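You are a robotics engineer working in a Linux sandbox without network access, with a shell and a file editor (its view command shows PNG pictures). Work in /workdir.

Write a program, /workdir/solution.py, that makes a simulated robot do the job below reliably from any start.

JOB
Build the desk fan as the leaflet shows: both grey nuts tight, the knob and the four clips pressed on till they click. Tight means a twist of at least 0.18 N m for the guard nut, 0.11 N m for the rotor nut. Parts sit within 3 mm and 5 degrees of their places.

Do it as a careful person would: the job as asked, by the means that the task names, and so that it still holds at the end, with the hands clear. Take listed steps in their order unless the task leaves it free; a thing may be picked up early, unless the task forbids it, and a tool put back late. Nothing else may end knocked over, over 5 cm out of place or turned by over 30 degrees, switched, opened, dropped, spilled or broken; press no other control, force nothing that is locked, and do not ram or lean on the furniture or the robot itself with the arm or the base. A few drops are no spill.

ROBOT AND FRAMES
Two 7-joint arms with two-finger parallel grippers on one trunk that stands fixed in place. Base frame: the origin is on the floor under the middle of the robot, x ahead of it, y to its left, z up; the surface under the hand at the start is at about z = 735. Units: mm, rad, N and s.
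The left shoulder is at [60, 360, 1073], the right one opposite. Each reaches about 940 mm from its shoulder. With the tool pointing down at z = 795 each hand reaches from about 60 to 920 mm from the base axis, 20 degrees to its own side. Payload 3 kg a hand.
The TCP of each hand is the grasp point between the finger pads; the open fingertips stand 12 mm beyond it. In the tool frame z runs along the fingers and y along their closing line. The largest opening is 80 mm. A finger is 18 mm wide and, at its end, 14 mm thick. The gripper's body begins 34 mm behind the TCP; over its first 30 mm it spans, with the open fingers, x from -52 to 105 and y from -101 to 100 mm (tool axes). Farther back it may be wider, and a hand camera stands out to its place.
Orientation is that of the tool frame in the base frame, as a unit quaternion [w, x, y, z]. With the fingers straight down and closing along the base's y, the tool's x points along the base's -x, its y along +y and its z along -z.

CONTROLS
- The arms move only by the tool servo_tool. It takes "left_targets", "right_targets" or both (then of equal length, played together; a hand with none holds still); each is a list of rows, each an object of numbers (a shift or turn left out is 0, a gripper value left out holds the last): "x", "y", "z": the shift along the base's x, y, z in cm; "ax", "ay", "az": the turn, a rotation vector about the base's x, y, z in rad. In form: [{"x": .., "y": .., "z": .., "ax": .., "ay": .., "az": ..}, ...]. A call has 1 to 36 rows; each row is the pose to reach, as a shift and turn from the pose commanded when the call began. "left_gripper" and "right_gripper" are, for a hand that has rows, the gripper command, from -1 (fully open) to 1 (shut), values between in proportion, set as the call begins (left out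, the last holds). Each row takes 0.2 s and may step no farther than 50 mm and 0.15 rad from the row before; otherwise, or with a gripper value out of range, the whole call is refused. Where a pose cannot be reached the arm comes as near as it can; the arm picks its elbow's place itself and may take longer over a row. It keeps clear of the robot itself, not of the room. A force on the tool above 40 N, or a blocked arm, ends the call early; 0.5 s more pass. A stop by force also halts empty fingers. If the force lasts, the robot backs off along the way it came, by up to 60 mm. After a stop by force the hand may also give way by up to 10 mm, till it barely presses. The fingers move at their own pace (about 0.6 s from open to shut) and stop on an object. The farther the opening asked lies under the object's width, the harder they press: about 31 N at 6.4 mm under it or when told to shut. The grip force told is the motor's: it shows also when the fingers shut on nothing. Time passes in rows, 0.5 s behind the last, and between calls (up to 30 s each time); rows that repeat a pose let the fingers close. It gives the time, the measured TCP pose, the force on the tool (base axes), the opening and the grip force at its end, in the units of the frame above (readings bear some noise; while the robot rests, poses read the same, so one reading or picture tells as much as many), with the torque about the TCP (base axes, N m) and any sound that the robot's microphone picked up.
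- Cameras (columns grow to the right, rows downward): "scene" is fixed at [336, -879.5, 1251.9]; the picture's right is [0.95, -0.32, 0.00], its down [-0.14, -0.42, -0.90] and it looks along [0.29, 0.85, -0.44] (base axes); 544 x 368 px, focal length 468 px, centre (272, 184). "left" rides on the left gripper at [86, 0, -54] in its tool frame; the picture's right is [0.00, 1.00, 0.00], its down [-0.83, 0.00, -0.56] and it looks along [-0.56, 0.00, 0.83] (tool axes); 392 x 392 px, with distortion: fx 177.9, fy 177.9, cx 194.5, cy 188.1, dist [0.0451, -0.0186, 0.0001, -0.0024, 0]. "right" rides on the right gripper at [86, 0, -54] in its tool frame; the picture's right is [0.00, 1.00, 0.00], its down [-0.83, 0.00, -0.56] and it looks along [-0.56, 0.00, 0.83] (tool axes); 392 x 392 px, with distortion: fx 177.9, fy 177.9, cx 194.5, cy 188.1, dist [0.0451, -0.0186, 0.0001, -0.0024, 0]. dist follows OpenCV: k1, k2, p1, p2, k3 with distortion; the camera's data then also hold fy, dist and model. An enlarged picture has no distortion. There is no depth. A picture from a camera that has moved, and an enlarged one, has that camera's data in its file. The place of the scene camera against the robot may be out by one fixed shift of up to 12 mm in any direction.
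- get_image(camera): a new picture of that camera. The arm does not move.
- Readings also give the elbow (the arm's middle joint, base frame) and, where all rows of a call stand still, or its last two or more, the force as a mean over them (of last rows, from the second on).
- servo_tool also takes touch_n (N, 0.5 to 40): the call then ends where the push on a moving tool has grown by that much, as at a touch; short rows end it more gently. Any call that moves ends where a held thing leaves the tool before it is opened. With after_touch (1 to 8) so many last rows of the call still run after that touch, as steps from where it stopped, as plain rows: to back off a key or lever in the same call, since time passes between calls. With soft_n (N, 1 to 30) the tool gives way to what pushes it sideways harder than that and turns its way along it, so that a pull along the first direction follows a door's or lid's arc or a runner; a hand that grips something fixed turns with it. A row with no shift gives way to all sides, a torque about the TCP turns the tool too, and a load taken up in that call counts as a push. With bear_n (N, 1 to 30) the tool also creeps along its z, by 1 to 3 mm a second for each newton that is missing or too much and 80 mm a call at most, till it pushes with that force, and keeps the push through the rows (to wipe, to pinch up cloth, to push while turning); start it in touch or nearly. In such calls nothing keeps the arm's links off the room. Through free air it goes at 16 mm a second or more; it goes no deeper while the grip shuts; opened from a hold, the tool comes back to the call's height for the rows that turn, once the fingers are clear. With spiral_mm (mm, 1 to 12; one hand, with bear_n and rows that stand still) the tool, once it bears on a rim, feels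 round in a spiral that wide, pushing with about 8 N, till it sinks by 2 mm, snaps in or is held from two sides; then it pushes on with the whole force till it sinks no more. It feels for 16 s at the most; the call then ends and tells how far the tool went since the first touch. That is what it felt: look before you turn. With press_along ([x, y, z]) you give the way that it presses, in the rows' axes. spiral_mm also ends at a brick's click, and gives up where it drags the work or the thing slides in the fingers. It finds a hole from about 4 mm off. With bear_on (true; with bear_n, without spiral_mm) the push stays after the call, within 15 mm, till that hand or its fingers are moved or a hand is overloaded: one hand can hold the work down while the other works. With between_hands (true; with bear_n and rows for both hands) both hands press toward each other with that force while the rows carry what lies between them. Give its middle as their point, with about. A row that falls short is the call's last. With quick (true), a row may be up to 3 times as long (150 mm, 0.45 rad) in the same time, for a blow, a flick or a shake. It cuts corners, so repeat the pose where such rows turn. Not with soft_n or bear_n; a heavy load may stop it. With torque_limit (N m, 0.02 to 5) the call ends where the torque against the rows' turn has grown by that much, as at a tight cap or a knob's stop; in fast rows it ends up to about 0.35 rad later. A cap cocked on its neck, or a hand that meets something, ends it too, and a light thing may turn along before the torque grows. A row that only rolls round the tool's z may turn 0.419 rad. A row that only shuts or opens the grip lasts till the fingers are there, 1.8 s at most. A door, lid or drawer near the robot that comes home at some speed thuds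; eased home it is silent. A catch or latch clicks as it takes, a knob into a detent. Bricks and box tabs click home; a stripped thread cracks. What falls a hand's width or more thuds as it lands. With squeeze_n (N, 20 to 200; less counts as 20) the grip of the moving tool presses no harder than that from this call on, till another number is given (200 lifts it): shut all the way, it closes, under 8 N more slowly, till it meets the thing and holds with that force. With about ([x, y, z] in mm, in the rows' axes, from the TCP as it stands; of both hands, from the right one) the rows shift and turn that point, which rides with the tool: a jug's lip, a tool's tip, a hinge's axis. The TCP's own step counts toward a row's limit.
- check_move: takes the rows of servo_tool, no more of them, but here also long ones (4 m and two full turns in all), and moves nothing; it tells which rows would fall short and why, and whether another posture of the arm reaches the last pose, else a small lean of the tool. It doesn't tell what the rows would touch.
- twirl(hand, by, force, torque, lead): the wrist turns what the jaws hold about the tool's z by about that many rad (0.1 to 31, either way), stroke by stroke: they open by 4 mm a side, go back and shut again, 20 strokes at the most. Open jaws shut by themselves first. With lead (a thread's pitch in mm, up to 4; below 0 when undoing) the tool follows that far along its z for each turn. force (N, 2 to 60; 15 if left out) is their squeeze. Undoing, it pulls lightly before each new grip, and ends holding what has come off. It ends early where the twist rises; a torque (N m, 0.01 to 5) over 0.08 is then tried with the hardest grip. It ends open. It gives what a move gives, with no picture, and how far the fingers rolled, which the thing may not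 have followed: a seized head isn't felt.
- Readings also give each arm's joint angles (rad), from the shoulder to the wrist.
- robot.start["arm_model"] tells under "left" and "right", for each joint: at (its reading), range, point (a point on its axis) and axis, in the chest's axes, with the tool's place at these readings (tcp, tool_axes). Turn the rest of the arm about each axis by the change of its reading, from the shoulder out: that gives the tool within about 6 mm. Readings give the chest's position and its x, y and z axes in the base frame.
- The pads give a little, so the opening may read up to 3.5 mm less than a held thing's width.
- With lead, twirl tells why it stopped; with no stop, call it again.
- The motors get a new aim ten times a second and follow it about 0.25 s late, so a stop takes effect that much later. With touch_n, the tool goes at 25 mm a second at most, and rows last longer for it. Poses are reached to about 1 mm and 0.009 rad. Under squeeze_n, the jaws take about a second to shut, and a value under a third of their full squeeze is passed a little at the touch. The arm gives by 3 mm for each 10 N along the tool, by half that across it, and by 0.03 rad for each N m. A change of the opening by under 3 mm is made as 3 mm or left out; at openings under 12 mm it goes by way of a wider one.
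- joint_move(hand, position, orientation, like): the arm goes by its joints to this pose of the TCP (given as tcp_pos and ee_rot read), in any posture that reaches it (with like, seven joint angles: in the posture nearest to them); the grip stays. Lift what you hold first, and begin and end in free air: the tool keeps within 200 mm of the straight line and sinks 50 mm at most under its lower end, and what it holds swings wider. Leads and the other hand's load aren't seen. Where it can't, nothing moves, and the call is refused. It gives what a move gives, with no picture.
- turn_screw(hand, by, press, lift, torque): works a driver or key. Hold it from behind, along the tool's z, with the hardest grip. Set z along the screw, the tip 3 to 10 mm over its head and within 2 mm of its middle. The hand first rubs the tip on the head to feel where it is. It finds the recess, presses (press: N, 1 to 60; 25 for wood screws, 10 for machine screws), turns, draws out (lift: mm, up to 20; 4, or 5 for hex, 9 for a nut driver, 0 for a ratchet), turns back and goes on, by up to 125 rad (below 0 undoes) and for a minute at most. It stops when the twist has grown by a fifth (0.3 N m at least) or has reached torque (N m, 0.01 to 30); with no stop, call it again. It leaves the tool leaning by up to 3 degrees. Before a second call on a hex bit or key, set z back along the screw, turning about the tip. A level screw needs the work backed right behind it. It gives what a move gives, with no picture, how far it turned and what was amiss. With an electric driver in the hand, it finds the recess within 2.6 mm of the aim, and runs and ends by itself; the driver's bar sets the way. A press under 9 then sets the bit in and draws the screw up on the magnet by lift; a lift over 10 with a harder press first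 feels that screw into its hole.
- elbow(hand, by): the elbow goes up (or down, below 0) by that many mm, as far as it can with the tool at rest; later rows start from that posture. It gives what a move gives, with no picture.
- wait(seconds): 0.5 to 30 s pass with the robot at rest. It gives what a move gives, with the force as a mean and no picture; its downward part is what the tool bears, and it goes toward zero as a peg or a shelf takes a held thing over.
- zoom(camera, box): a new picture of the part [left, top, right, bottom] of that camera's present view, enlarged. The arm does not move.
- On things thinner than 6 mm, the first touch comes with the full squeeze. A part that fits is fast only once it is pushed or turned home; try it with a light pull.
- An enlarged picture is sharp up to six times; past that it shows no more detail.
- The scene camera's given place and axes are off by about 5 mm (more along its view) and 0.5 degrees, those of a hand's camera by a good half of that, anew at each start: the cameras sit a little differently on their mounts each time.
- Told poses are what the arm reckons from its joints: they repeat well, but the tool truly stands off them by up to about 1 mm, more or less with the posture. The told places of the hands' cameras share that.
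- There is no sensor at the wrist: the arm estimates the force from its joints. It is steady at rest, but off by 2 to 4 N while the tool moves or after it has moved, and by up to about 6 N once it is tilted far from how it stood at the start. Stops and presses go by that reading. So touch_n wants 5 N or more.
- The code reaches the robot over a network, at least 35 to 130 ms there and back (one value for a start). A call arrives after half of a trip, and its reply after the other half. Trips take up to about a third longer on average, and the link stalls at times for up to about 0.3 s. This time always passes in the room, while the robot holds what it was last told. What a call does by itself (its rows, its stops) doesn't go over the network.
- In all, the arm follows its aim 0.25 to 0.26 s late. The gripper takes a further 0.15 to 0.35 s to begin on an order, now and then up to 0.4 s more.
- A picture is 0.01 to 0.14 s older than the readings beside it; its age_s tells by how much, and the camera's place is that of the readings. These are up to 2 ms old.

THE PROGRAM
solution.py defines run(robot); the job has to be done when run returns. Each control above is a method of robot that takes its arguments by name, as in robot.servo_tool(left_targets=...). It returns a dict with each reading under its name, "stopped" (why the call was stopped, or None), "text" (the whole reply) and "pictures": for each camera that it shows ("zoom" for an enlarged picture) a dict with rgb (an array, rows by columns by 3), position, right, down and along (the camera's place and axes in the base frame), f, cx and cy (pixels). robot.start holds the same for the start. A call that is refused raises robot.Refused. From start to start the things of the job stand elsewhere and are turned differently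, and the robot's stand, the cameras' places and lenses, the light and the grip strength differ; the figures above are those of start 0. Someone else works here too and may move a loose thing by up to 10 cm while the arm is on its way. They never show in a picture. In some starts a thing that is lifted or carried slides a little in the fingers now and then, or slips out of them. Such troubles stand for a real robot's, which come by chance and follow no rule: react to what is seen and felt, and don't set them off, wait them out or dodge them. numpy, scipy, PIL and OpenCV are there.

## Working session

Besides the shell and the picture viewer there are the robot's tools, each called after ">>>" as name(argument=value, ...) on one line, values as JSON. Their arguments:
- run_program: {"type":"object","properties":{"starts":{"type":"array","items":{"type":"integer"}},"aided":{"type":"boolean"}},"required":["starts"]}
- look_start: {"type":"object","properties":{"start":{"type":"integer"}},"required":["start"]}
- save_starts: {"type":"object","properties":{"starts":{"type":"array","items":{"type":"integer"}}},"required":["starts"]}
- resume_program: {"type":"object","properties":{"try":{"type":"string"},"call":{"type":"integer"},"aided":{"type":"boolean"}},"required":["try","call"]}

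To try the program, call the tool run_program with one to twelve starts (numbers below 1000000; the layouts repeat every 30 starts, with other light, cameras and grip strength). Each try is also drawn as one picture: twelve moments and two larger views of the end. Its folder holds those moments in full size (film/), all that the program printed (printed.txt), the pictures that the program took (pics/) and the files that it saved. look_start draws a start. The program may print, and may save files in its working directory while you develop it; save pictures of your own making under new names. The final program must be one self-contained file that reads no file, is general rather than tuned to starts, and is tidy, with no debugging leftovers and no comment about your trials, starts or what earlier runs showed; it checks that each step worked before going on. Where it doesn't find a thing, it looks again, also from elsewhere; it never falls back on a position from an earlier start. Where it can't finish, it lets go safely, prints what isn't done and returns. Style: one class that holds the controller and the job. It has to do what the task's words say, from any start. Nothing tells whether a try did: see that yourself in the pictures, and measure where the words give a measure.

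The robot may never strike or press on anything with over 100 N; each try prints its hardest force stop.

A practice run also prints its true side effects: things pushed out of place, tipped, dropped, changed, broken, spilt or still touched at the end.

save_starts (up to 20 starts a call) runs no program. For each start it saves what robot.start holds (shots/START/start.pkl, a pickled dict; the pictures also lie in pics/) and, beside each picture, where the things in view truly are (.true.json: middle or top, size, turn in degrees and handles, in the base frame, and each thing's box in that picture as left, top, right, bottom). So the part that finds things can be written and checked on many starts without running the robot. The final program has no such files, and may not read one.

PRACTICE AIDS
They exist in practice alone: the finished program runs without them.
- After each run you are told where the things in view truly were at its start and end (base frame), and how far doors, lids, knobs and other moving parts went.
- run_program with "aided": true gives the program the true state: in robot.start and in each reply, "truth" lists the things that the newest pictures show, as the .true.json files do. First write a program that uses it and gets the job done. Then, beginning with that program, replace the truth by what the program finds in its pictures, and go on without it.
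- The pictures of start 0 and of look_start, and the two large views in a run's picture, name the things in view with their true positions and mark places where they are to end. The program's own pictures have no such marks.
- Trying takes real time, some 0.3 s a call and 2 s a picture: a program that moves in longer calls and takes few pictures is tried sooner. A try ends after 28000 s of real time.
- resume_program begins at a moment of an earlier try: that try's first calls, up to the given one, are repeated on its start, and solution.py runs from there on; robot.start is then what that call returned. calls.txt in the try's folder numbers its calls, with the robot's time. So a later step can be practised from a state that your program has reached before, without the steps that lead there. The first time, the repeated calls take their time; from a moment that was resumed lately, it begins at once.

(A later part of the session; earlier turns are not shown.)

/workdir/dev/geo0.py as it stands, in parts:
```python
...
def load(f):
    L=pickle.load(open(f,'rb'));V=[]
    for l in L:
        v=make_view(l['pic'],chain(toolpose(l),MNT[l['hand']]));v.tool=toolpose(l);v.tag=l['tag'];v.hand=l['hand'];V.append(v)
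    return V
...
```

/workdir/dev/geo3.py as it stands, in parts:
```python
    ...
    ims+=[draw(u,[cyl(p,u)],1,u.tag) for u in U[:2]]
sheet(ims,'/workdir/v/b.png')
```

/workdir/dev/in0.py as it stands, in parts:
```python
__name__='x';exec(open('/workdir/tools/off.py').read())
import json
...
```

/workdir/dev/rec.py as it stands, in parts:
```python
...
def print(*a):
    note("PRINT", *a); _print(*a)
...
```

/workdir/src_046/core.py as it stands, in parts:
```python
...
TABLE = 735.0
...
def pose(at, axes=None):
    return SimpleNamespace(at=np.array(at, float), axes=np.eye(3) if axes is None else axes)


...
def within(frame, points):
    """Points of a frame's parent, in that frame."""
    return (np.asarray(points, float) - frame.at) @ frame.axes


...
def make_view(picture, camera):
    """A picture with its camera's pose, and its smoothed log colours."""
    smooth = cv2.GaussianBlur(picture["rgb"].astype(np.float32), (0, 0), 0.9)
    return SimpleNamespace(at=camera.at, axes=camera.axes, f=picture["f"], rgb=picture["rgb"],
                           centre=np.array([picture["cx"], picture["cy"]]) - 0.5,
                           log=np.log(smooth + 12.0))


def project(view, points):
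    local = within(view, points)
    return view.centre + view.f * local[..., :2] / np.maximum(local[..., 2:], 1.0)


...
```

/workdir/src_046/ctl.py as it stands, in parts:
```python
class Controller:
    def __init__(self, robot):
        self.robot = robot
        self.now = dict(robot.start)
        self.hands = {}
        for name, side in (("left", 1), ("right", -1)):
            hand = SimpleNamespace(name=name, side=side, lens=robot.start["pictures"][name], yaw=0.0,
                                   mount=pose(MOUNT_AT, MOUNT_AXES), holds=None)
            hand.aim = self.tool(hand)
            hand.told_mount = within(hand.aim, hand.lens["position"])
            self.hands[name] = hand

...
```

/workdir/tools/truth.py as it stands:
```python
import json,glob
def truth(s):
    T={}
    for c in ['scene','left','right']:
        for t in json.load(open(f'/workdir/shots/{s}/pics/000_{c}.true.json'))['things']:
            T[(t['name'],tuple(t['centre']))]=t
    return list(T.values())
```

>>> run_program(starts=[1032,1033,1034,1035,1036,1037,1038,1039,1040,1041,1042,1043])

```text
start 1032: the program ran to its end; ended at 843 s after 482 calls; force stops 0; side effects: none; picture: runs/046_start1032/film.png
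truly, at the start (base frame, mm): fan stand middle [605.0, -12.0, 826.0], turned -98.0 degrees; bowl guard middle [532.0, 194.0, 760.0], turned -146.0 degrees; shaft spacer middle [762.0, 27.0, 739.0], turned 146.0 degrees; fan rotor middle [816.0, 290.0, 746.0], turned 75.0 degrees; domed guard middle [517.0, -232.0, 758.0], turned -106.0 degrees; speed knob middle [741.0, 111.0, 743.0], turned 111.0 degrees; guard nut middle [778.0, -291.0, 741.0], turned -28.0 degrees; rotor nut middle [806.0, 60.0, 743.0], turned -3.0 degrees; guard clip middle [690.0, -144.0, 744.0], turned -133.0 degrees; guard clip middle [650.0, -191.0, 744.0], turned 13.0 degrees; guard clip middle [806.0, 153.0, 744.0], turned -74.0 degrees; guard clip middle [764.0, -69.0, 744.0], turned -19.0 degrees; suitcase wheel middle [550.0, -399.0, 741.0], turned -90.0 degrees; suitcase wheel middle [636.0, -399.0, 741.0], turned -90.0 degrees; suitcase wheel middle [550.0, -485.0, 741.0], turned -90.0 degrees; suitcase wheel middle [636.0, -485.0, 741.0], turned -90.0 degrees
truly, at the end (base frame, mm): fan stand middle [433.0, -15.0, 826.0], turned 32.0 degrees; bowl guard middle [420.0, 7.0, 885.0], turned -148.0 degrees; shaft spacer middle [420.0, 6.0, 880.0], turned 132.0 degrees; fan rotor middle [424.0, 8.0, 896.0], turned 67.0 degrees; domed guard middle [420.0, 7.0, 917.0], turned -58.0 degrees; speed knob middle [461.0, -59.0, 763.0], turned -46.0 degrees; guard nut middle [420.0, 7.0, 870.0], turned -53.0 degrees; rotor nut middle [420.0, 7.0, 916.0], turned -37.0 degrees; guard clip middle [516.0, -15.0, 908.0], turned -33.0 degrees; guard clip middle [442.0, 104.0, 908.0], turned 79.0 degrees; guard clip middle [398.0, -89.0, 908.0], turned -166.0 degrees; guard clip middle [323.0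, 29.0, 908.0], turned -178.0 degrees; folded teal t-shirt middle [508.0, 570.0, 766.0], turned -89.0 degrees; folded grey t-shirt middle [500.0, 562.0, 745.0], turned -91.0 degrees; castor rail middle [508.0, -675.0, 756.0], turned -90.0 degrees; suitcase wheel middle [550.0, -485.0, 741.0], turned -90.0 degrees
The fan is built.

start 1033: the program ran to its end; ended at 834 s after 519 calls; force stops 0; side effects: none; picture: runs/046_start1033/film.png
truly, at the start (base frame, mm): fan stand middle [693.0, -70.0, 826.0], turned -89.0 degrees; bowl guard middle [542.0, 146.0, 760.0], turned -66.0 degrees; shaft spacer middle [834.0, -56.0, 739.0], turned -147.0 degrees; fan rotor middle [814.0, 242.0, 746.0], turned -171.0 degrees; domed guard middle [596.0, -257.0, 758.0], turned -89.0 degrees; speed knob middle [564.0, -39.0, 743.0], turned -107.0 degrees; guard nut middle [826.0, -257.0, 741.0], turned -57.0 degrees; rotor nut middle [885.0, -378.0, 743.0], turned -18.0 degrees; guard clip middle [786.0, -371.0, 744.0], turned 50.0 degrees; guard clip middle [719.0, -222.0, 744.0], turned -174.0 degrees; guard clip middle [829.0, -104.0, 744.0], turned 1.0 degrees; guard clip middle [720.0, -298.0, 744.0], turned 166.0 degrees; suitcase wheel middle [600.0, -449.0, 741.0], turned -90.0 degrees
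truly, at the end (base frame, mm): fan stand middle [407.0, 7.0, 826.0], turned 28.0 degrees; bowl guard middle [395.0, 28.0, 885.0], turned -62.0 degrees; shaft spacer middle [395.0, 28.0, 880.0], turned -175.0 degrees; fan rotor middle [394.0, 32.0, 896.0], turned 158.0 degrees; domed guard middle [395.0, 28.0, 917.0], turned -62.0 degrees; speed knob middle [432.0, -40.0, 763.0], turned -112.0 degrees; guard nut middle [395.0, 29.0, 870.0], turned -63.0 degrees; rotor nut middle [395.0, 29.0, 916.0], turned -24.0 degrees; guard clip middle [424.0, 123.0, 908.0], turned -169.0 degrees; guard clip middle [366.0, -67.0, 908.0], turned -122.0 degrees; guard clip middle [490.0, -1.0, 908.0], turned -77.0 degrees; folded teal t-shirt middle [558.0, 520.0, 766.0], turned -89.0 degrees; folded grey t-shirt middle [550.0, 512.0, 745.0], turned -91.0 degrees; castor rail middle [558.0, -725.0, 756.0], turned -90.0 degrees; suitcase wheel middle [600.0, -535.0, 741.0], turned -90.0 degrees; brush tray middle [357.0, 515.0, 744.0], turned -90.0 degrees
Setback at 371 s: the rotor isn't where it was.
The fan is built.

start 1034: the program ran to its end; ended at 922 s after 581 calls; force stops 0; side effects: none; picture: runs/046_start1034/film.png
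truly, at the start (base frame, mm): fan stand middle [662.0, -64.0, 826.0], turned -89.0 degrees; bowl guard middle [569.0, 176.0, 760.0], turned -76.0 degrees; shaft spacer middle [715.0, 50.0, 739.0], turned -110.0 degrees; fan rotor middle [912.0, 185.0, 746.0], turned -93.0 degrees; domed guard middle [538.0, -258.0, 758.0], turned -80.0 degrees; speed knob middle [790.0, -83.0, 743.0], turned 55.0 degrees; guard nut middle [792.0, -151.0, 741.0], turned 179.0 degrees; rotor nut middle [778.0, 86.0, 743.0], turned 65.0 degrees; guard clip middle [846.0, 22.0, 744.0], turned 104.0 degrees; guard clip middle [732.0, -248.0, 744.0], turned 99.0 degrees; guard clip middle [720.0, -186.0, 744.0], turned 112.0 degrees; guard clip middle [801.0, -278.0, 744.0], turned 14.0 degrees; suitcase wheel middle [600.0, -449.0, 741.0], turned -90.0 degrees; suitcase wheel middle [686.0, -449.0, 741.0], turned -90.0 degrees; suitcase wheel middle [600.0, -535.0, 741.0], turned -90.0 degrees; suitcase wheel middle [686.0, -535.0, 741.0], turned -90.0 degrees
truly, at the end (base frame, mm): fan stand middle [432.0, -24.0, 826.0], turned 27.0 degrees; bowl guard middle [421.0, -1.0, 885.0], turned -64.0 degrees; shaft spacer middle [421.0, -2.0, 880.0], turned -131.0 degrees; fan rotor middle [418.0, -4.0, 896.0], turned -103.0 degrees; domed guard middle [422.0, -2.0, 917.0], turned -64.0 degrees; speed knob middle [456.0, -71.0, 763.0], turned 149.0 degrees; rotor nut middle [421.0, -1.0, 916.0], turned 46.0 degrees; guard clip middle [389.0, -95.0, 908.0], turned -118.0 degrees; guard clip middle [453.0, 92.0, 908.0], turned 92.0 degrees; guard clip middle [515.0, -33.0, 908.0], turned -166.0 degrees; guard clip middle [327.0, 31.0, 908.0], turned -143.0 degrees; folded teal t-shirt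 middle [558.0, 520.0, 766.0], turned -89.0 degrees; folded grey t-shirt middle [550.0, 512.0, 745.0], turned -91.0 degrees; castor rail middle [558.0, -725.0, 756.0], turned -90.0 degrees; suitcase wheel middle [600.0, -535.0, 741.0], turned -90.0 degrees; brush tray middle [357.0, 515.0, 744.0], turned -90.0 degrees
Setback at 635 s: the dome slipped out of the fingers.
The fan is built.

start 1035: the program ran to its end; ended at 1081 s after 695 calls; force stops 0; side effects: none; picture: runs/046_start1035/film.png
truly, at the start (base frame, mm): fan stand middle [601.0, 34.0, 826.0], turned -83.0 degrees; bowl guard middle [573.0, 235.0, 760.0], turned 155.0 degrees; shaft spacer middle [716.0, 2.0, 739.0], turned -125.0 degrees; fan rotor middle [852.0, 252.0, 746.0], turned -161.0 degrees; domed guard middle [542.0, -177.0, 758.0], turned 75.0 degrees; speed knob middle [778.0, 108.0, 743.0], turned 114.0 degrees; guard nut middle [717.0, -209.0, 741.0], turned 60.0 degrees; rotor nut middle [735.0, -82.0, 743.0], turned 30.0 degrees; guard clip middle [796.0, -293.0, 744.0], turned -29.0 degrees; guard clip middle [758.0, 15.0, 744.0], turned -105.0 degrees; guard clip middle [785.0, -156.0, 744.0], turned 65.0 degrees; guard clip middle [719.0, 166.0, 744.0], turned -108.0 degrees; suitcase wheel middle [550.0, -399.0, 741.0], turned -90.0 degrees; suitcase wheel middle [636.0, -399.0, 741.0], turned -90.0 degrees; suitcase wheel middle [550.0, -485.0, 741.0], turned -90.0 degrees; suitcase wheel middle [636.0, -485.0, 741.0], turned -90.0 degrees
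truly, at the end (base frame, mm): fan stand middle [439.0, 16.0, 826.0], turned 132.0 degrees; bowl guard middle [419.0, -1.0, 885.0], turned -48.0 degrees; fan rotor middle [417.0, 1.0, 896.0], turned -163.0 degrees; domed guard middle [420.0, -1.0, 917.0], turned 42.0 degrees; speed knob middle [478.0, 51.0, 763.0], turned -13.0 degrees; guard nut middle [420.0, -1.0, 870.0], turned 52.0 degrees; rotor nut middle [420.0, -1.0, 916.0], turned 27.0 degrees; guard clip middle [414.0, -100.0, 908.0], turned 58.0 degrees; guard clip middle [320.0, 5.0, 908.0], turned 10.0 degrees; guard clip middle [518.0, -6.0, 908.0], turned 95.0 degrees; guard clip middle [425.0, 98.0, 908.0], turned -88.0 degrees; folded teal t-shirt middle [508.0, 570.0, 766.0], turned -89.0 degrees; folded grey t-shirt middle [500.0, 562.0, 745.0], turned -91.0 degrees; castor rail middle [508.0, -675.0, 756.0], turned -90.0 degrees; suitcase wheel middle [550.0, -485.0, 741.0], turned -90.0 degrees; suitcase wheel middle [636.0, -485.0, 741.0], turned -90.0 degrees
Setback at 121 s: the bowl isn't where it was.
Setback at 226 s: the bowl sits badly in the fingers.
Setback at 295 s: the bowl sits badly in the fingers.
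Setback at 910 s: the clip has slid in the fingers.
The fan is built.

start 1036: the program ran to its end; ended at 885 s after 544 calls; force stops 0; side effects: none; picture: runs/046_start1036/film.png
truly, at the start (base frame, mm): fan stand middle [623.0, 133.0, 826.0], turned -106.0 degrees; bowl guard middle [588.0, 355.0, 760.0], turned 166.0 degrees; shaft spacer middle [765.0, 37.0, 739.0], turned 24.0 degrees; fan rotor middle [848.0, 385.0, 746.0], turned -169.0 degrees; domed guard middle [544.0, -70.0, 758.0], turned 8.0 degrees; speed knob middle [488.0, 155.0, 743.0], turned -173.0 degrees; guard nut middle [722.0, -75.0, 741.0], turned -86.0 degrees; rotor nut middle [710.0, -156.0, 743.0], turned 102.0 degrees; guard clip middle [882.0, -237.0, 744.0], turned -154.0 degrees; guard clip middle [778.0, 192.0, 744.0], turned 65.0 degrees; guard clip middle [775.0, 142.0, 744.0], turned -91.0 degrees; guard clip middle [770.0, -147.0, 744.0], turned 56.0 degrees; suitcase wheel middle [550.0, -299.0, 741.0], turned -90.0 degrees; suitcase wheel middle [636.0, -299.0, 741.0], turned -90.0 degrees; suitcase wheel middle [550.0, -385.0, 741.0], turned -90.0 degrees; suitcase wheel middle [636.0, -385.0, 741.0], turned -90.0 degrees
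truly, at the end (base frame, mm): fan stand middle [387.0, 18.0, 826.0], turned 135.0 degrees; bowl guard middle [370.0, 1.0, 885.0], turned 135.0 degrees; fan rotor middle [366.0, 3.0, 896.0], turned -172.0 degrees; domed guard middle [371.0, 1.0, 917.0], turned -45.0 degrees; speed knob middle [424.0, 56.0, 763.0], turned 143.0 degrees; guard nut middle [370.0, 1.0, 870.0], turned -105.0 degrees; rotor nut middle [370.0, 1.0, 916.0], turned 102.0 degrees; guard clip middle [469.0, 1.0, 908.0], turned -44.0 degrees; guard clip middle [271.0, 1.0, 908.0], turned -150.0 degrees; guard clip middle [370.0, -98.0, 908.0], turned -23.0 degrees; guard clip middle [370.0, 100.0, 908.0], turned 0.0 degrees; castor rail middle [508.0, -575.0, 756.0], turned -90.0 degrees; folded teal t-shirt middle [508.0, 670.0, 766.0], turned -89.0 degrees; folded grey t-shirt middle [500.0, 662.0, 745.0], turned -91.0 degrees; wheel axle middle [635.0, -750.0, 766.0], turned -90.0 degrees; brush tray middle [307.0, 665.0, 744.0], turned -90.0 degrees
Setback at 50 s: the stand isn't where it was.
The fan is built.

start 1037: the program ran to its end; ended at 887 s after 555 calls; force stops 0; side effects: none; picture: runs/046_start1037/film.png
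truly, at the start (base frame, mm): fan stand middle [632.0, 54.0, 826.0], turned -93.0 degrees; bowl guard middle [530.0, 265.0, 760.0], turned 180.0 degrees; shaft spacer middle [572.0, 151.0, 739.0], turned -153.0 degrees; fan rotor middle [720.0, 295.0, 746.0], turned -86.0 degrees; domed guard middle [566.0, -161.0, 758.0], turned -142.0 degrees; speed knob middle [798.0, -43.0, 743.0], turned -16.0 degrees; guard nut middle [750.0, -139.0, 741.0], turned -101.0 degrees; rotor nut middle [694.0, 187.0, 743.0], turned -152.0 degrees; guard clip middle [765.0, -204.0, 744.0], turned -17.0 degrees; guard clip middle [795.0, 28.0, 744.0], turned 141.0 degrees; guard clip middle [470.0, 46.0, 744.0], turned -57.0 degrees; guard clip middle [777.0, 189.0, 744.0], turned -53.0 degrees; desk fan leaflet middle [930.0, -33.0, 868.0], turned -90.0 degrees; suitcase wheel middle [636.0, -349.0, 741.0], turned -90.0 degrees; castor leg middle [744.0, -359.0, 741.0], turned -94.0 degrees; suitcase wheel middle [550.0, -349.0, 741.0], turned -90.0 degrees
truly, at the end (base frame, mm): fan stand middle [369.0, -57.0, 826.0], turned 126.0 degrees; bowl guard middle [348.0, -72.0, 885.0], turned -144.0 degrees; shaft spacer middle [349.0, -72.0, 880.0], turned 173.0 degrees; fan rotor middle [346.0, -75.0, 896.0], turned -94.0 degrees; domed guard middle [349.0, -71.0, 917.0], turned -144.0 degrees; speed knob middle [412.0, -26.0, 763.0], turned -171.0 degrees; guard nut middle [349.0, -72.0, 870.0], turned -123.0 degrees; rotor nut middle [349.0, -72.0, 916.0], turned -161.0 degrees; guard clip middle [363.0, 26.0, 908.0], turned 75.0 degrees; guard clip middle [446.0, -87.0, 908.0], turned -35.0 degrees; guard clip middle [333.0, -170.0, 908.0], turned -169.0 degrees; guard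 clip middle [250.0, -57.0, 908.0], turned -84.0 degrees; folded teal t-shirt middle [508.0, 620.0, 766.0], turned -89.0 degrees; castor rail middle [508.0, -625.0, 756.0], turned -90.0 degrees; folded grey t-shirt middle [500.0, 612.0, 745.0], turned -91.0 degrees; suitcase wheel middle [550.0, -435.0, 741.0], turned -90.0 degrees
Setback at 348 s: the spacer isn't where it was.
The fan is built.

start 1038: the program ran to its end; ended at 984 s after 626 calls; force stops 0; side effects: none; picture: runs/046_start1038/film.png
truly, at the start (base frame, mm): fan stand middle [516.0, 15.0, 826.0], turned -103.0 degrees; bowl guard middle [508.0, 237.0, 760.0], turned 56.0 degrees; shaft spacer middle [770.0, -26.0, 739.0], turned -22.0 degrees; fan rotor middle [777.0, 315.0, 746.0], turned -6.0 degrees; domed guard middle [615.0, -203.0, 758.0], turned -9.0 degrees; speed knob middle [802.0, 71.0, 743.0], turned -180.0 degrees; guard nut middle [780.0, 154.0, 741.0], turned -81.0 degrees; rotor nut middle [813.0, -249.0, 743.0], turned -56.0 degrees; guard clip middle [771.0, -75.0, 744.0], turned -175.0 degrees; guard clip middle [847.0, -52.0, 744.0], turned -81.0 degrees; guard clip middle [744.0, 20.0, 744.0], turned -47.0 degrees; guard clip middle [748.0, -188.0, 744.0], turned -159.0 degrees; suitcase wheel middle [600.0, -349.0, 741.0], turned -90.0 degrees; suitcase wheel middle [686.0, -349.0, 741.0], turned -90.0 degrees; castor leg middle [794.0, -359.0, 741.0], turned -94.0 degrees; suitcase wheel middle [600.0, -435.0, 741.0], turned -90.0 degrees
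truly, at the end (base frame, mm): fan stand middle [429.0, -16.0, 826.0], turned 26.0 degrees; bowl guard middle [419.0, 7.0, 885.0], turned 26.0 degrees; shaft spacer middle [419.0, 7.0, 880.0], turned -31.0 degrees; fan rotor middle [421.0, 4.0, 896.0], turned -8.0 degrees; domed guard middle [419.0, 6.0, 917.0], turned 26.0 degrees; speed knob middle [452.0, -64.0, 763.0], turned -64.0 degrees; guard nut middle [418.0, 7.0, 870.0], turned -117.0 degrees; rotor nut middle [418.0, 7.0, 916.0], turned -53.0 degrees; guard clip middle [326.0, 40.0, 908.0], turned 19.0 degrees; guard clip middle [386.0, -87.0, 908.0], turned -170.0 degrees; guard clip middle [452.0, 100.0, 908.0], turned 1.0 degrees; guard clip middle [512.0, -26.0, 908.0], turned -99.0 degrees; folded teal t-shirt middle [558.0, 620.0, 766.0], turned -89.0 degrees; castor rail middle [558.0, -625.0, 756.0], turned -90.0 degrees; folded grey t-shirt middle [550.0, 612.0, 745.0], turned -91.0 degrees; brush tray middle [357.0, 615.0, 744.0], turned -90.0 degrees
Setback at 97 s: the knob slipped out of the fingers.
Setback at 691 s: the dome sits badly in the fingers.
The fan is built.

start 1039: the program ran to its end; ended at 852 s after 529 calls; force stops 0; side effects: none; picture: runs/046_start1039/film.png
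truly, at the start (base frame, mm): fan stand middle [603.0, -63.0, 826.0], turned -92.0 degrees; bowl guard middle [438.0, 140.0, 760.0], turned -176.0 degrees; shaft spacer middle [771.0, -190.0, 739.0], turned 55.0 degrees; fan rotor middle [789.0, 214.0, 746.0], turned -19.0 degrees; domed guard middle [567.0, -228.0, 758.0], turned 1.0 degrees; speed knob middle [694.0, 64.0, 743.0], turned 26.0 degrees; guard nut middle [773.0, 65.0, 741.0], turned -26.0 degrees; rotor nut middle [794.0, -50.0, 743.0], turned -16.0 degrees; guard clip middle [768.0, 1.0, 744.0], turned -166.0 degrees; guard clip middle [682.0, -242.0, 744.0], turned 6.0 degrees; guard clip middle [496.0, -345.0, 744.0], turned -15.0 degrees; guard clip middle [666.0, -355.0, 744.0], turned 86.0 degrees; suitcase wheel middle [550.0, -449.0, 741.0], turned -90.0 degrees; suitcase wheel middle [636.0, -449.0, 741.0], turned -90.0 degrees; folded teal t-shirt middle [508.0, 520.0, 766.0], turned -89.0 degrees; suitcase wheel middle [550.0, -535.0, 741.0], turned -90.0 degrees
truly, at the end (base frame, mm): fan stand middle [419.0, -71.0, 826.0], turned 9.0 degrees; bowl guard middle [415.0, -47.0, 885.0], turned -172.0 degrees; shaft spacer middle [415.0, -46.0, 880.0], turned 75.0 degrees; fan rotor middle [417.0, -50.0, 896.0], turned -19.0 degrees; domed guard middle [415.0, -46.0, 917.0], turned 8.0 degrees; speed knob middle [427.0, -123.0, 763.0], turned -135.0 degrees; guard nut middle [415.0, -46.0, 870.0], turned -36.0 degrees; rotor nut middle [415.0, -46.0, 916.0], turned -8.0 degrees; guard clip middle [355.0, -126.0, 908.0], turned 67.0 degrees; guard clip middle [335.0, 13.0, 908.0], turned 99.0 degrees; guard clip middle [494.0, -106.0, 908.0], turned -132.0 degrees; folded teal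 t-shirt middle [508.0, 520.0, 766.0], turned -89.0 degrees; folded grey t-shirt middle [500.0, 512.0, 745.0], turned -91.0 degrees; suitcase wheel middle [550.0, -535.0, 741.0], turned -90.0 degrees; castor rail middle [508.0, -725.0, 756.0], turned -90.0 degrees; suitcase wheel middle [636.0, -535.0, 741.0], turned -90.0 degrees
Setback at 710 s: the clip has slid in the fingers.
The fan is built.

start 1040: the program ran to its end; ended at 858 s after 536 calls; force stops 0; side effects: none; picture: runs/046_start1040/film.png
truly, at the start (base frame, mm): fan stand middle [661.0, 21.0, 826.0], turned -86.0 degrees; bowl guard middle [443.0, 275.0, 760.0], turned -128.0 degrees; shaft spacer middle [593.0, 123.0, 739.0], turned -26.0 degrees; fan rotor middle [819.0, 378.0, 746.0], turned 17.0 degrees; domed guard middle [555.0, -177.0, 758.0], turned -29.0 degrees; speed knob middle [498.0, 82.0, 743.0], turned 132.0 degrees; guard nut middle [720.0, -135.0, 741.0], turned -165.0 degrees; rotor nut middle [751.0, 229.0, 743.0], turned -165.0 degrees; guard clip middle [777.0, -146.0, 744.0], turned -50.0 degrees; guard clip middle [789.0, -243.0, 744.0], turned -114.0 degrees; guard clip middle [695.0, 145.0, 744.0], turned -118.0 degrees; guard clip middle [861.0, -279.0, 744.0], turned -28.0 degrees; suitcase wheel middle [550.0, -349.0, 741.0], turned -90.0 degrees; suitcase wheel middle [636.0, -349.0, 741.0], turned -90.0 degrees; suitcase wheel middle [550.0, -435.0, 741.0], turned -90.0 degrees; castor leg middle [744.0, -359.0, 741.0], turned -94.0 degrees
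truly, at the end (base frame, mm): fan stand middle [381.0, -44.0, 826.0], turned 130.0 degrees; bowl guard middle [363.0, -60.0, 885.0], turned -50.0 degrees; shaft spacer middle [362.0, -60.0, 880.0], turned -28.0 degrees; fan rotor middle [366.0, -62.0, 896.0], turned 11.0 degrees; domed guard middle [362.0, -60.0, 917.0], turned -50.0 degrees; speed knob middle [422.0, -10.0, 763.0], turned 104.0 degrees; guard nut middle [362.0, -60.0, 870.0], turned -176.0 degrees; rotor nut middle [362.0, -60.0, 916.0], turned -164.0 degrees; guard clip middle [354.0, -159.0, 908.0], turned -111.0 degrees; guard clip middle [264.0, -52.0, 908.0], turned 83.0 degrees; guard clip middle [371.0, 39.0, 908.0], turned -100.0 degrees; guard clip middle [461.0, -68.0, 908.0], turned 90.0 degrees; folded teal t-shirt middle [508.0, 620.0, 766.0], turned -89.0 degrees; castor rail middle [508.0, -625.0, 756.0], turned -90.0 degrees; folded grey t-shirt middle [500.0, 612.0, 745.0], turned -91.0 degrees; suitcase wheel middle [550.0, -435.0, 741.0], turned -90.0 degrees
Setback at 131 s: the bowl sits badly in the fingers.
The fan is built.

start 1041: the program ran to its end; ended at 857 s after 531 calls; force stops 0; side effects: none; picture: runs/046_start1041/film.png
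truly, at the start (base frame, mm): fan stand middle [616.0, -62.0, 826.0], turned -99.0 degrees; bowl guard middle [391.0, 80.0, 760.0], turned -22.0 degrees; shaft spacer middle [762.0, -57.0, 739.0], turned -141.0 degrees; fan rotor middle [780.0, 171.0, 746.0], turned -144.0 degrees; domed guard middle [497.0, -339.0, 758.0], turned 103.0 degrees; speed knob middle [772.0, 21.0, 743.0], turned 128.0 degrees; guard nut middle [757.0, -125.0, 741.0], turned 41.0 degrees; rotor nut middle [722.0, -306.0, 743.0], turned -44.0 degrees; guard clip middle [775.0, -255.0, 744.0], turned -40.0 degrees; guard clip middle [534.0, -198.0, 744.0], turned 97.0 degrees; guard clip middle [725.0, -223.0, 744.0], turned -160.0 degrees; guard clip middle [661.0, -307.0, 744.0], turned -136.0 degrees; suitcase wheel middle [550.0, -499.0, 741.0], turned -90.0 degrees; suitcase wheel middle [636.0, -499.0, 741.0], turned -90.0 degrees; folded teal t-shirt middle [508.0, 470.0, 766.0], turned -89.0 degrees; castor leg middle [744.0, -509.0, 741.0], turned -94.0 degrees
truly, at the end (base frame, mm): fan stand middle [372.0, -126.0, 826.0], turned 43.0 degrees; bowl guard middle [355.0, -109.0, 885.0], turned 42.0 degrees; shaft spacer middle [355.0, -108.0, 880.0], turned -178.0 degrees; fan rotor middle [351.0, -108.0, 896.0], turned -144.0 degrees; domed guard middle [355.0, -108.0, 917.0], turned 132.0 degrees; speed knob middle [408.0, -165.0, 763.0], turned -132.0 degrees; guard nut middle [355.0, -108.0, 870.0], turned 28.0 degrees; rotor nut middle [355.0, -108.0, 916.0], turned -38.0 degrees; guard clip middle [256.0, -104.0, 908.0], turned -43.0 degrees; guard clip middle [350.0, -208.0, 908.0], turned -179.0 degrees; guard clip middle [360.0, -10.0, 908.0], turned -140.0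 degrees; guard clip middle [454.0, -113.0, 908.0], turned 43.0 degrees; folded teal t-shirt middle [508.0, 470.0, 766.0], turned -89.0 degrees; suitcase wheel middle [550.0, -585.0, 741.0], turned -90.0 degrees; suitcase wheel middle [550.0, -499.0, 741.0], turned -90.0 degrees; folded grey t-shirt middle [500.0, 462.0, 745.0], turned -91.0 degrees
The fan is built.

start 1042: the program ran to its end; ended at 790 s after 488 calls; force stops 0; side effects: none; picture: runs/046_start1042/film.png
truly, at the start (base frame, mm): fan stand middle [529.0, 6.0, 826.0], turned -95.0 degrees; bowl guard middle [547.0, 230.0, 760.0], turned 99.0 degrees; shaft spacer middle [702.0, 115.0, 739.0], turned -72.0 degrees; fan rotor middle [812.0, 241.0, 746.0], turned -171.0 degrees; domed guard middle [516.0, -219.0, 758.0], turned 140.0 degrees; speed knob middle [680.0, 68.0, 743.0], turned 5.0 degrees; guard nut middle [767.0, -125.0, 741.0], turned -93.0 degrees; rotor nut middle [772.0, -235.0, 743.0], turned 160.0 degrees; guard clip middle [674.0, -41.0, 744.0], turned -128.0 degrees; guard clip middle [776.0, -28.0, 744.0], turned -29.0 degrees; guard clip middle [680.0, -322.0, 744.0], turned 24.0 degrees; guard clip middle [786.0, -318.0, 744.0], turned 132.0 degrees; suitcase wheel middle [550.0, -399.0, 741.0], turned -90.0 degrees; suitcase wheel middle [636.0, -399.0, 741.0], turned -90.0 degrees; folded teal t-shirt middle [508.0, 570.0, 766.0], turned -89.0 degrees; suitcase wheel middle [550.0, -485.0, 741.0], turned -90.0 degrees
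truly, at the end (base frame, mm): fan stand middle [437.0, -16.0, 826.0], turned 44.0 degrees; bowl guard middle [420.0, 1.0, 885.0], turned 44.0 degrees; shaft spacer middle [419.0, 2.0, 880.0], turned -68.0 degrees; fan rotor middle [415.0, 2.0, 896.0], turned -139.0 degrees; domed guard middle [420.0, 2.0, 917.0], turned 134.0 degrees; speed knob middle [473.0, -54.0, 763.0], turned -120.0 degrees; guard nut middle [419.0, 2.0, 870.0], turned -91.0 degrees; rotor nut middle [419.0, 2.0, 916.0], turned -176.0 degrees; guard clip middle [422.0, 100.0, 908.0], turned -6.0 degrees; guard clip middle [417.0, -98.0, 908.0], turned 24.0 degrees; guard clip middle [519.0, -1.0, 908.0], turned -158.0 degrees; guard clip middle [321.0, 4.0, 908.0], turned -38.0 degrees; folded teal t-shirt middle [508.0, 570.0, 766.0], turned -89.0 degrees; castor rail middle [508.0, -675.0, 756.0], turned -90.0 degrees; folded grey t-shirt middle [500.0, 562.0, 745.0], turned -91.0 degrees; suitcase wheel middle [550.0, -485.0, 741.0], turned -90.0 degrees
The fan is built.

start 1043: the program ran to its end; ended at 822 s after 512 calls; force stops 0; side effects: none; picture: runs/046_start1043/film.png
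truly, at the start (base frame, mm): fan stand middle [622.0, -15.0, 826.0], turned -82.0 degrees; bowl guard middle [488.0, 196.0, 760.0], turned 14.0 degrees; shaft spacer middle [755.0, 150.0, 739.0], turned -77.0 degrees; fan rotor middle [743.0, 265.0, 746.0], turned -107.0 degrees; domed guard middle [518.0, -223.0, 758.0], turned 95.0 degrees; speed knob middle [625.0, 97.0, 743.0], turned -80.0 degrees; guard nut middle [766.0, 34.0, 741.0], turned -88.0 degrees; rotor nut middle [657.0, -187.0, 743.0], turned 74.0 degrees; guard clip middle [765.0, -88.0, 744.0], turned 109.0 degrees; guard clip middle [685.0, -243.0, 744.0], turned 105.0 degrees; guard clip middle [481.0, -39.0, 744.0], turned -58.0 degrees; guard clip middle [741.0, -18.0, 744.0], turned 96.0 degrees; suitcase wheel middle [550.0, -399.0, 741.0], turned -90.0 degrees; suitcase wheel middle [636.0, -399.0, 741.0], turned -90.0 degrees; suitcase wheel middle [550.0, -485.0, 741.0], turned -90.0 degrees; suitcase wheel middle [636.0, -485.0, 741.0], turned -90.0 degrees
truly, at the end (base frame, mm): fan stand middle [361.0, 46.0, 826.0], turned 22.0 degrees; bowl guard middle [352.0, 69.0, 885.0], turned -69.0 degrees; shaft spacer middle [352.0, 69.0, 880.0], turned -80.0 degrees; fan rotor middle [348.0, 67.0, 896.0], turned -109.0 degrees; domed guard middle [351.0, 69.0, 917.0], turned 111.0 degrees; speed knob middle [381.0, -3.0, 763.0], turned -159.0 degrees; guard nut middle [352.0, 69.0, 870.0], turned -123.0 degrees; rotor nut middle [352.0, 69.0, 916.0], turned 73.0 degrees; guard clip middle [261.0, 109.0, 908.0], turned 85.0 degrees; guard clip middle [442.0, 28.0, 908.0], turned -103.0 degrees; guard clip middle [311.0, -22.0, 908.0], turned -127.0 degrees; guard clip middle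 [392.0, 159.0, 908.0], turned -9.0 degrees; folded teal t-shirt middle [508.0, 570.0, 766.0], turned -89.0 degrees; folded grey t-shirt middle [500.0, 562.0, 745.0], turned -91.0 degrees; castor rail middle [508.0, -675.0, 756.0], turned -90.0 degrees; suitcase wheel middle [550.0, -485.0, 741.0], turned -90.0 degrees
Setback at 165 s: the guard nut isn't where it was.
The fan is built.
```

```bash
cd /workdir && md5sum solution.py v/final_046.py runs/046_start1033/solution.py && ls runs/046_start1033/film runs/046_start1039/film && ls runs/046_start1033/pics | tail -8 && tail -12 runs/046_start1033/calls.txt | cut -c1-170
```

```text
0d5b6c1345207491ef227df66e493227  solution.py
0d5b6c1345207491ef227df66e493227  v/final_046.py
0d5b6c1345207491ef227df66e493227  runs/046_start1033/solution.py
runs/046_start1033/film:
00_0s.png
01_27s.png
02_72s.png
03_98s.png
04_126s.png
05_162s.png
06_237s.png
07_322s.png
08_406s.png
09_504s.png
10_711s.png
11_834s.png

runs/046_start1039/film:
00_0s.png
01_26s.png
02_58s.png
03_102s.png
04_135s.png
05_176s.png
06_226s.png
07_315s.png
08_394s.png
09_572s.png
10_706s.png
11_852s.png
550_zoom.json
550_zoom.png
552_zoom.json
552_zoom.png
558_zoom.json
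558_zoom.png
563_zoom.json
563_zoom.png
508 816.8 s servo_tool
509 818.0 s servo_tool
510 818.0 s zoom
511 820.9 s servo_tool
512 823.2 s servo_tool
513 825.0 s servo_tool
514 826.0 s servo_tool
515 826.0 s zoom
516 827.8 s servo_tool
517 828.9 s servo_tool
518 830.0 s servo_tool
519 833.8 s servo_tool
```

View /workdir/runs/046_start1033/film.png

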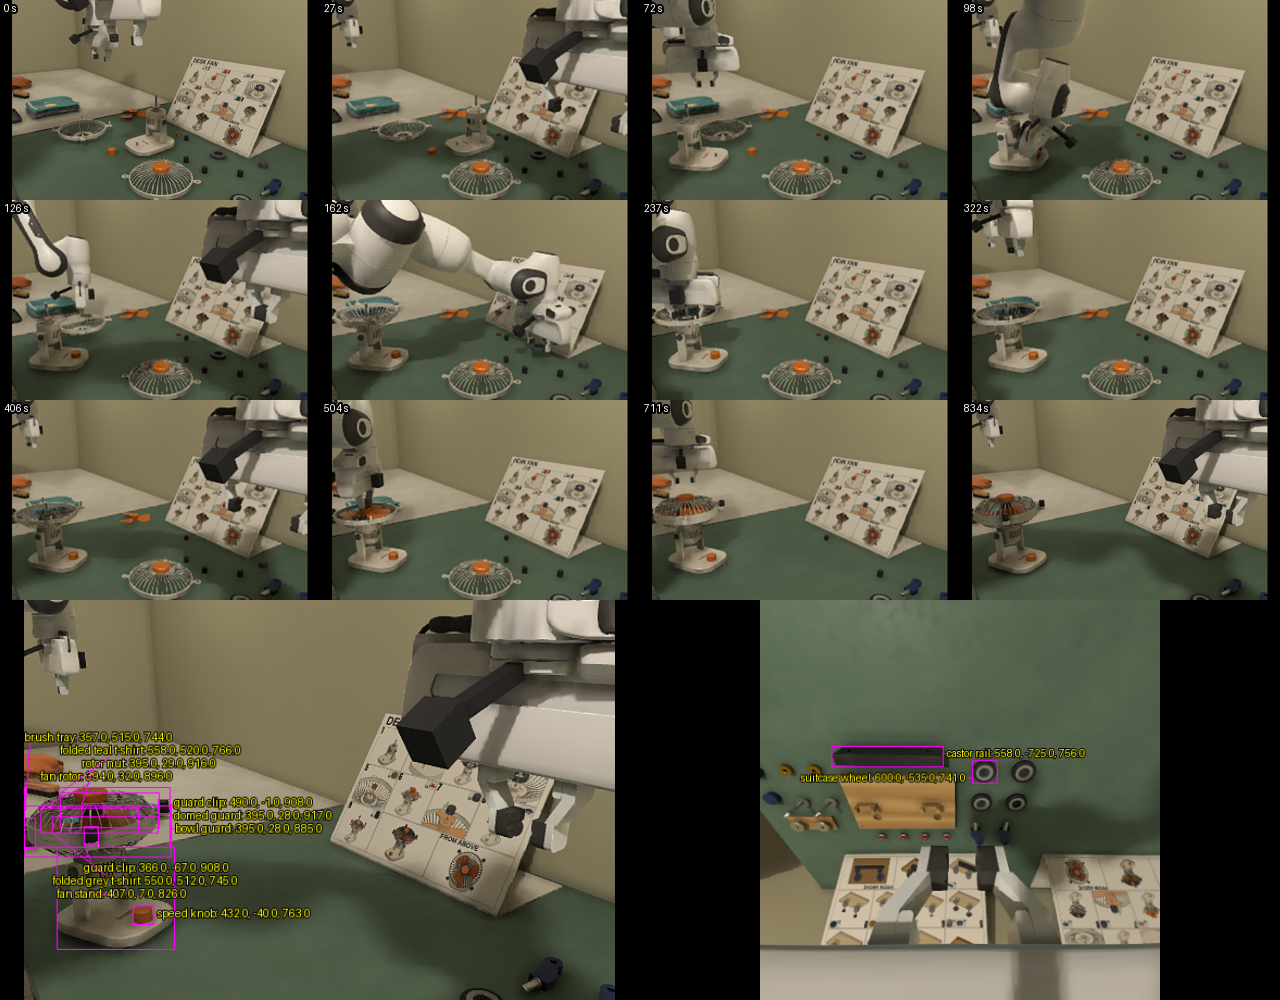

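```bash
cd /workdir && cat > dev/chk0.py <<'E'
import json,glob,cv2,numpy as np,sys
def best(run,point,zmin,zmax,last=True,oblique=True):
    """the latest hand-camera zoom picture centred on a point, seen from aside"""
    out=[]
    for f in sorted(glob.glob(f'/workdir/runs/{run}/pics/*_zoom.json')):
        j=json.load(open(f));R=np.array([j['right'],j['down'],j['along']]);d=np.array(point)-j['position'];l=R@d
        if l[2]<=0: continue
        im=cv2.imread(f[:-4]+'png');h,w=im.shape[:2]
        px=np.array([j['cx'],j['cy']])+j['f']*l[:2]/l[2]
        if np.abs(px-[w/2,h/2]).max()<w*.16 and zmin<w/j['f']*l[2]<zmax and np.hypot(*d[:2])>55: out.append((f,im))
    return out[-1] if out else None
items=[('046_start1033','clip',(300,58,908),30,70),('046_start1039','clip',(475,33,908),30,70),('046_start1034','guard nut',(421,-1,872),60,110),
       ('046_start1035','spacer',(420,-1,880),30,62),('046_start1036','spacer',(370,1,880),30,62)]
ims=[]
for run,n,p,a,b in items:
    r=best(run,p,a,b)
    if not r: print(run,'none');continue
    im=cv2.resize(r[1],(300,300));im=(255*(im/255.)**.7).astype(np.uint8)
    cv2.putText(im,f'{run[-4:]} {n} pic {r[0][-13:-10]}',(4,16),0,.5,(0,255,255),1,cv2.LINE_AA);ims.append(im);print(run,r[0][-13:],len(glob.glob(f'/workdir/runs/{run}/pics/*_zoom.json')))
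cv2.imwrite('/workdir/v/b.png',np.hstack(ims))
E
python dev/chk0.py
```

```text
046_start1033 535_zoom.json 199
046_start1039 467_zoom.json 202
046_start1034 571_zoom.json 239
046_start1035 439_zoom.json 298
046_start1036 288_zoom.json 207
```

View /workdir/v/b.png

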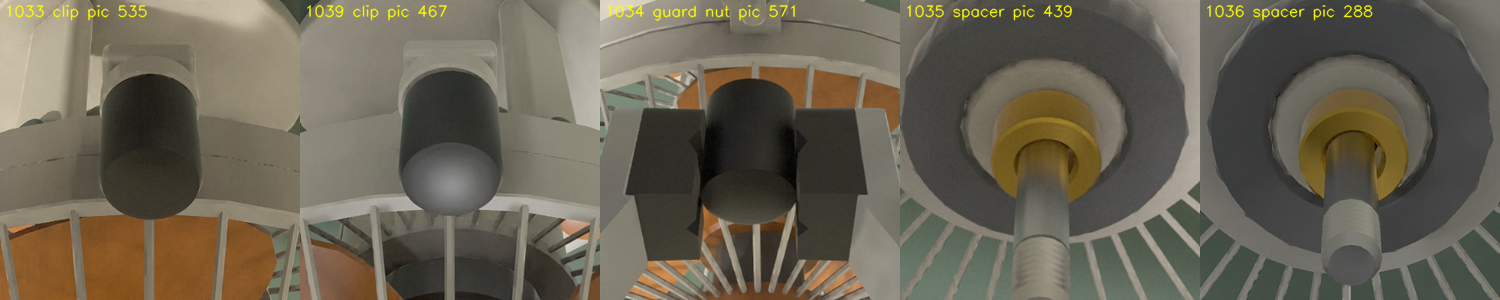

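```bash
cd /workdir && cat > dev/chk1.py <<'E'
__name__='x';exec(open('/workdir/tools/off.py').read())
import json
# guard nut's height from the unaided pictures, with the told camera places (good to about a millimetre)
def nut(run,xy):
    rows=[]
    for f in sorted(glob.glob(f'/workdir/runs/{run}/pics/*_zoom.json')):
        j=json.load(open(f));j['rgb']=cv2.imread(f[:-4]+'png')[...,::-1].copy()
        v=make_view(j,pose(j['position'],np.array([j['right'],j['down'],j['along']]).T));p=np.array([*xy,TABLE+135]);l=within(v,p);w=j['rgb'].shape[1]
        if l[2]<=0 or np.abs(project(v,p[None])[0]-w/2).max()>w*.2 or not 60<w/v.f*l[2]<110 or np.hypot(*(p-v.at)[:2])<55: continue
        rows.append((f,j['rgb']))
    return rows
rows=nut('046_start1034',(421,-1));print([f[-13:-10] for f,_ in rows])
ims=[]
for f,im in rows[:5]:
    im=(255*(cv2.resize(im,(300,300))/255.)**.7).astype(np.uint8)[...,::-1].copy();cv2.putText(im,'1034 pic '+f[-13:-10],(4,16),0,.5,(0,255,255),1,cv2.LINE_AA);ims.append(im)
cv2.imwrite('/workdir/v/b.png',np.hstack(ims))
E
python dev/chk1.py
```

```text
['134', '161', '216', '308', '515', '571']
```

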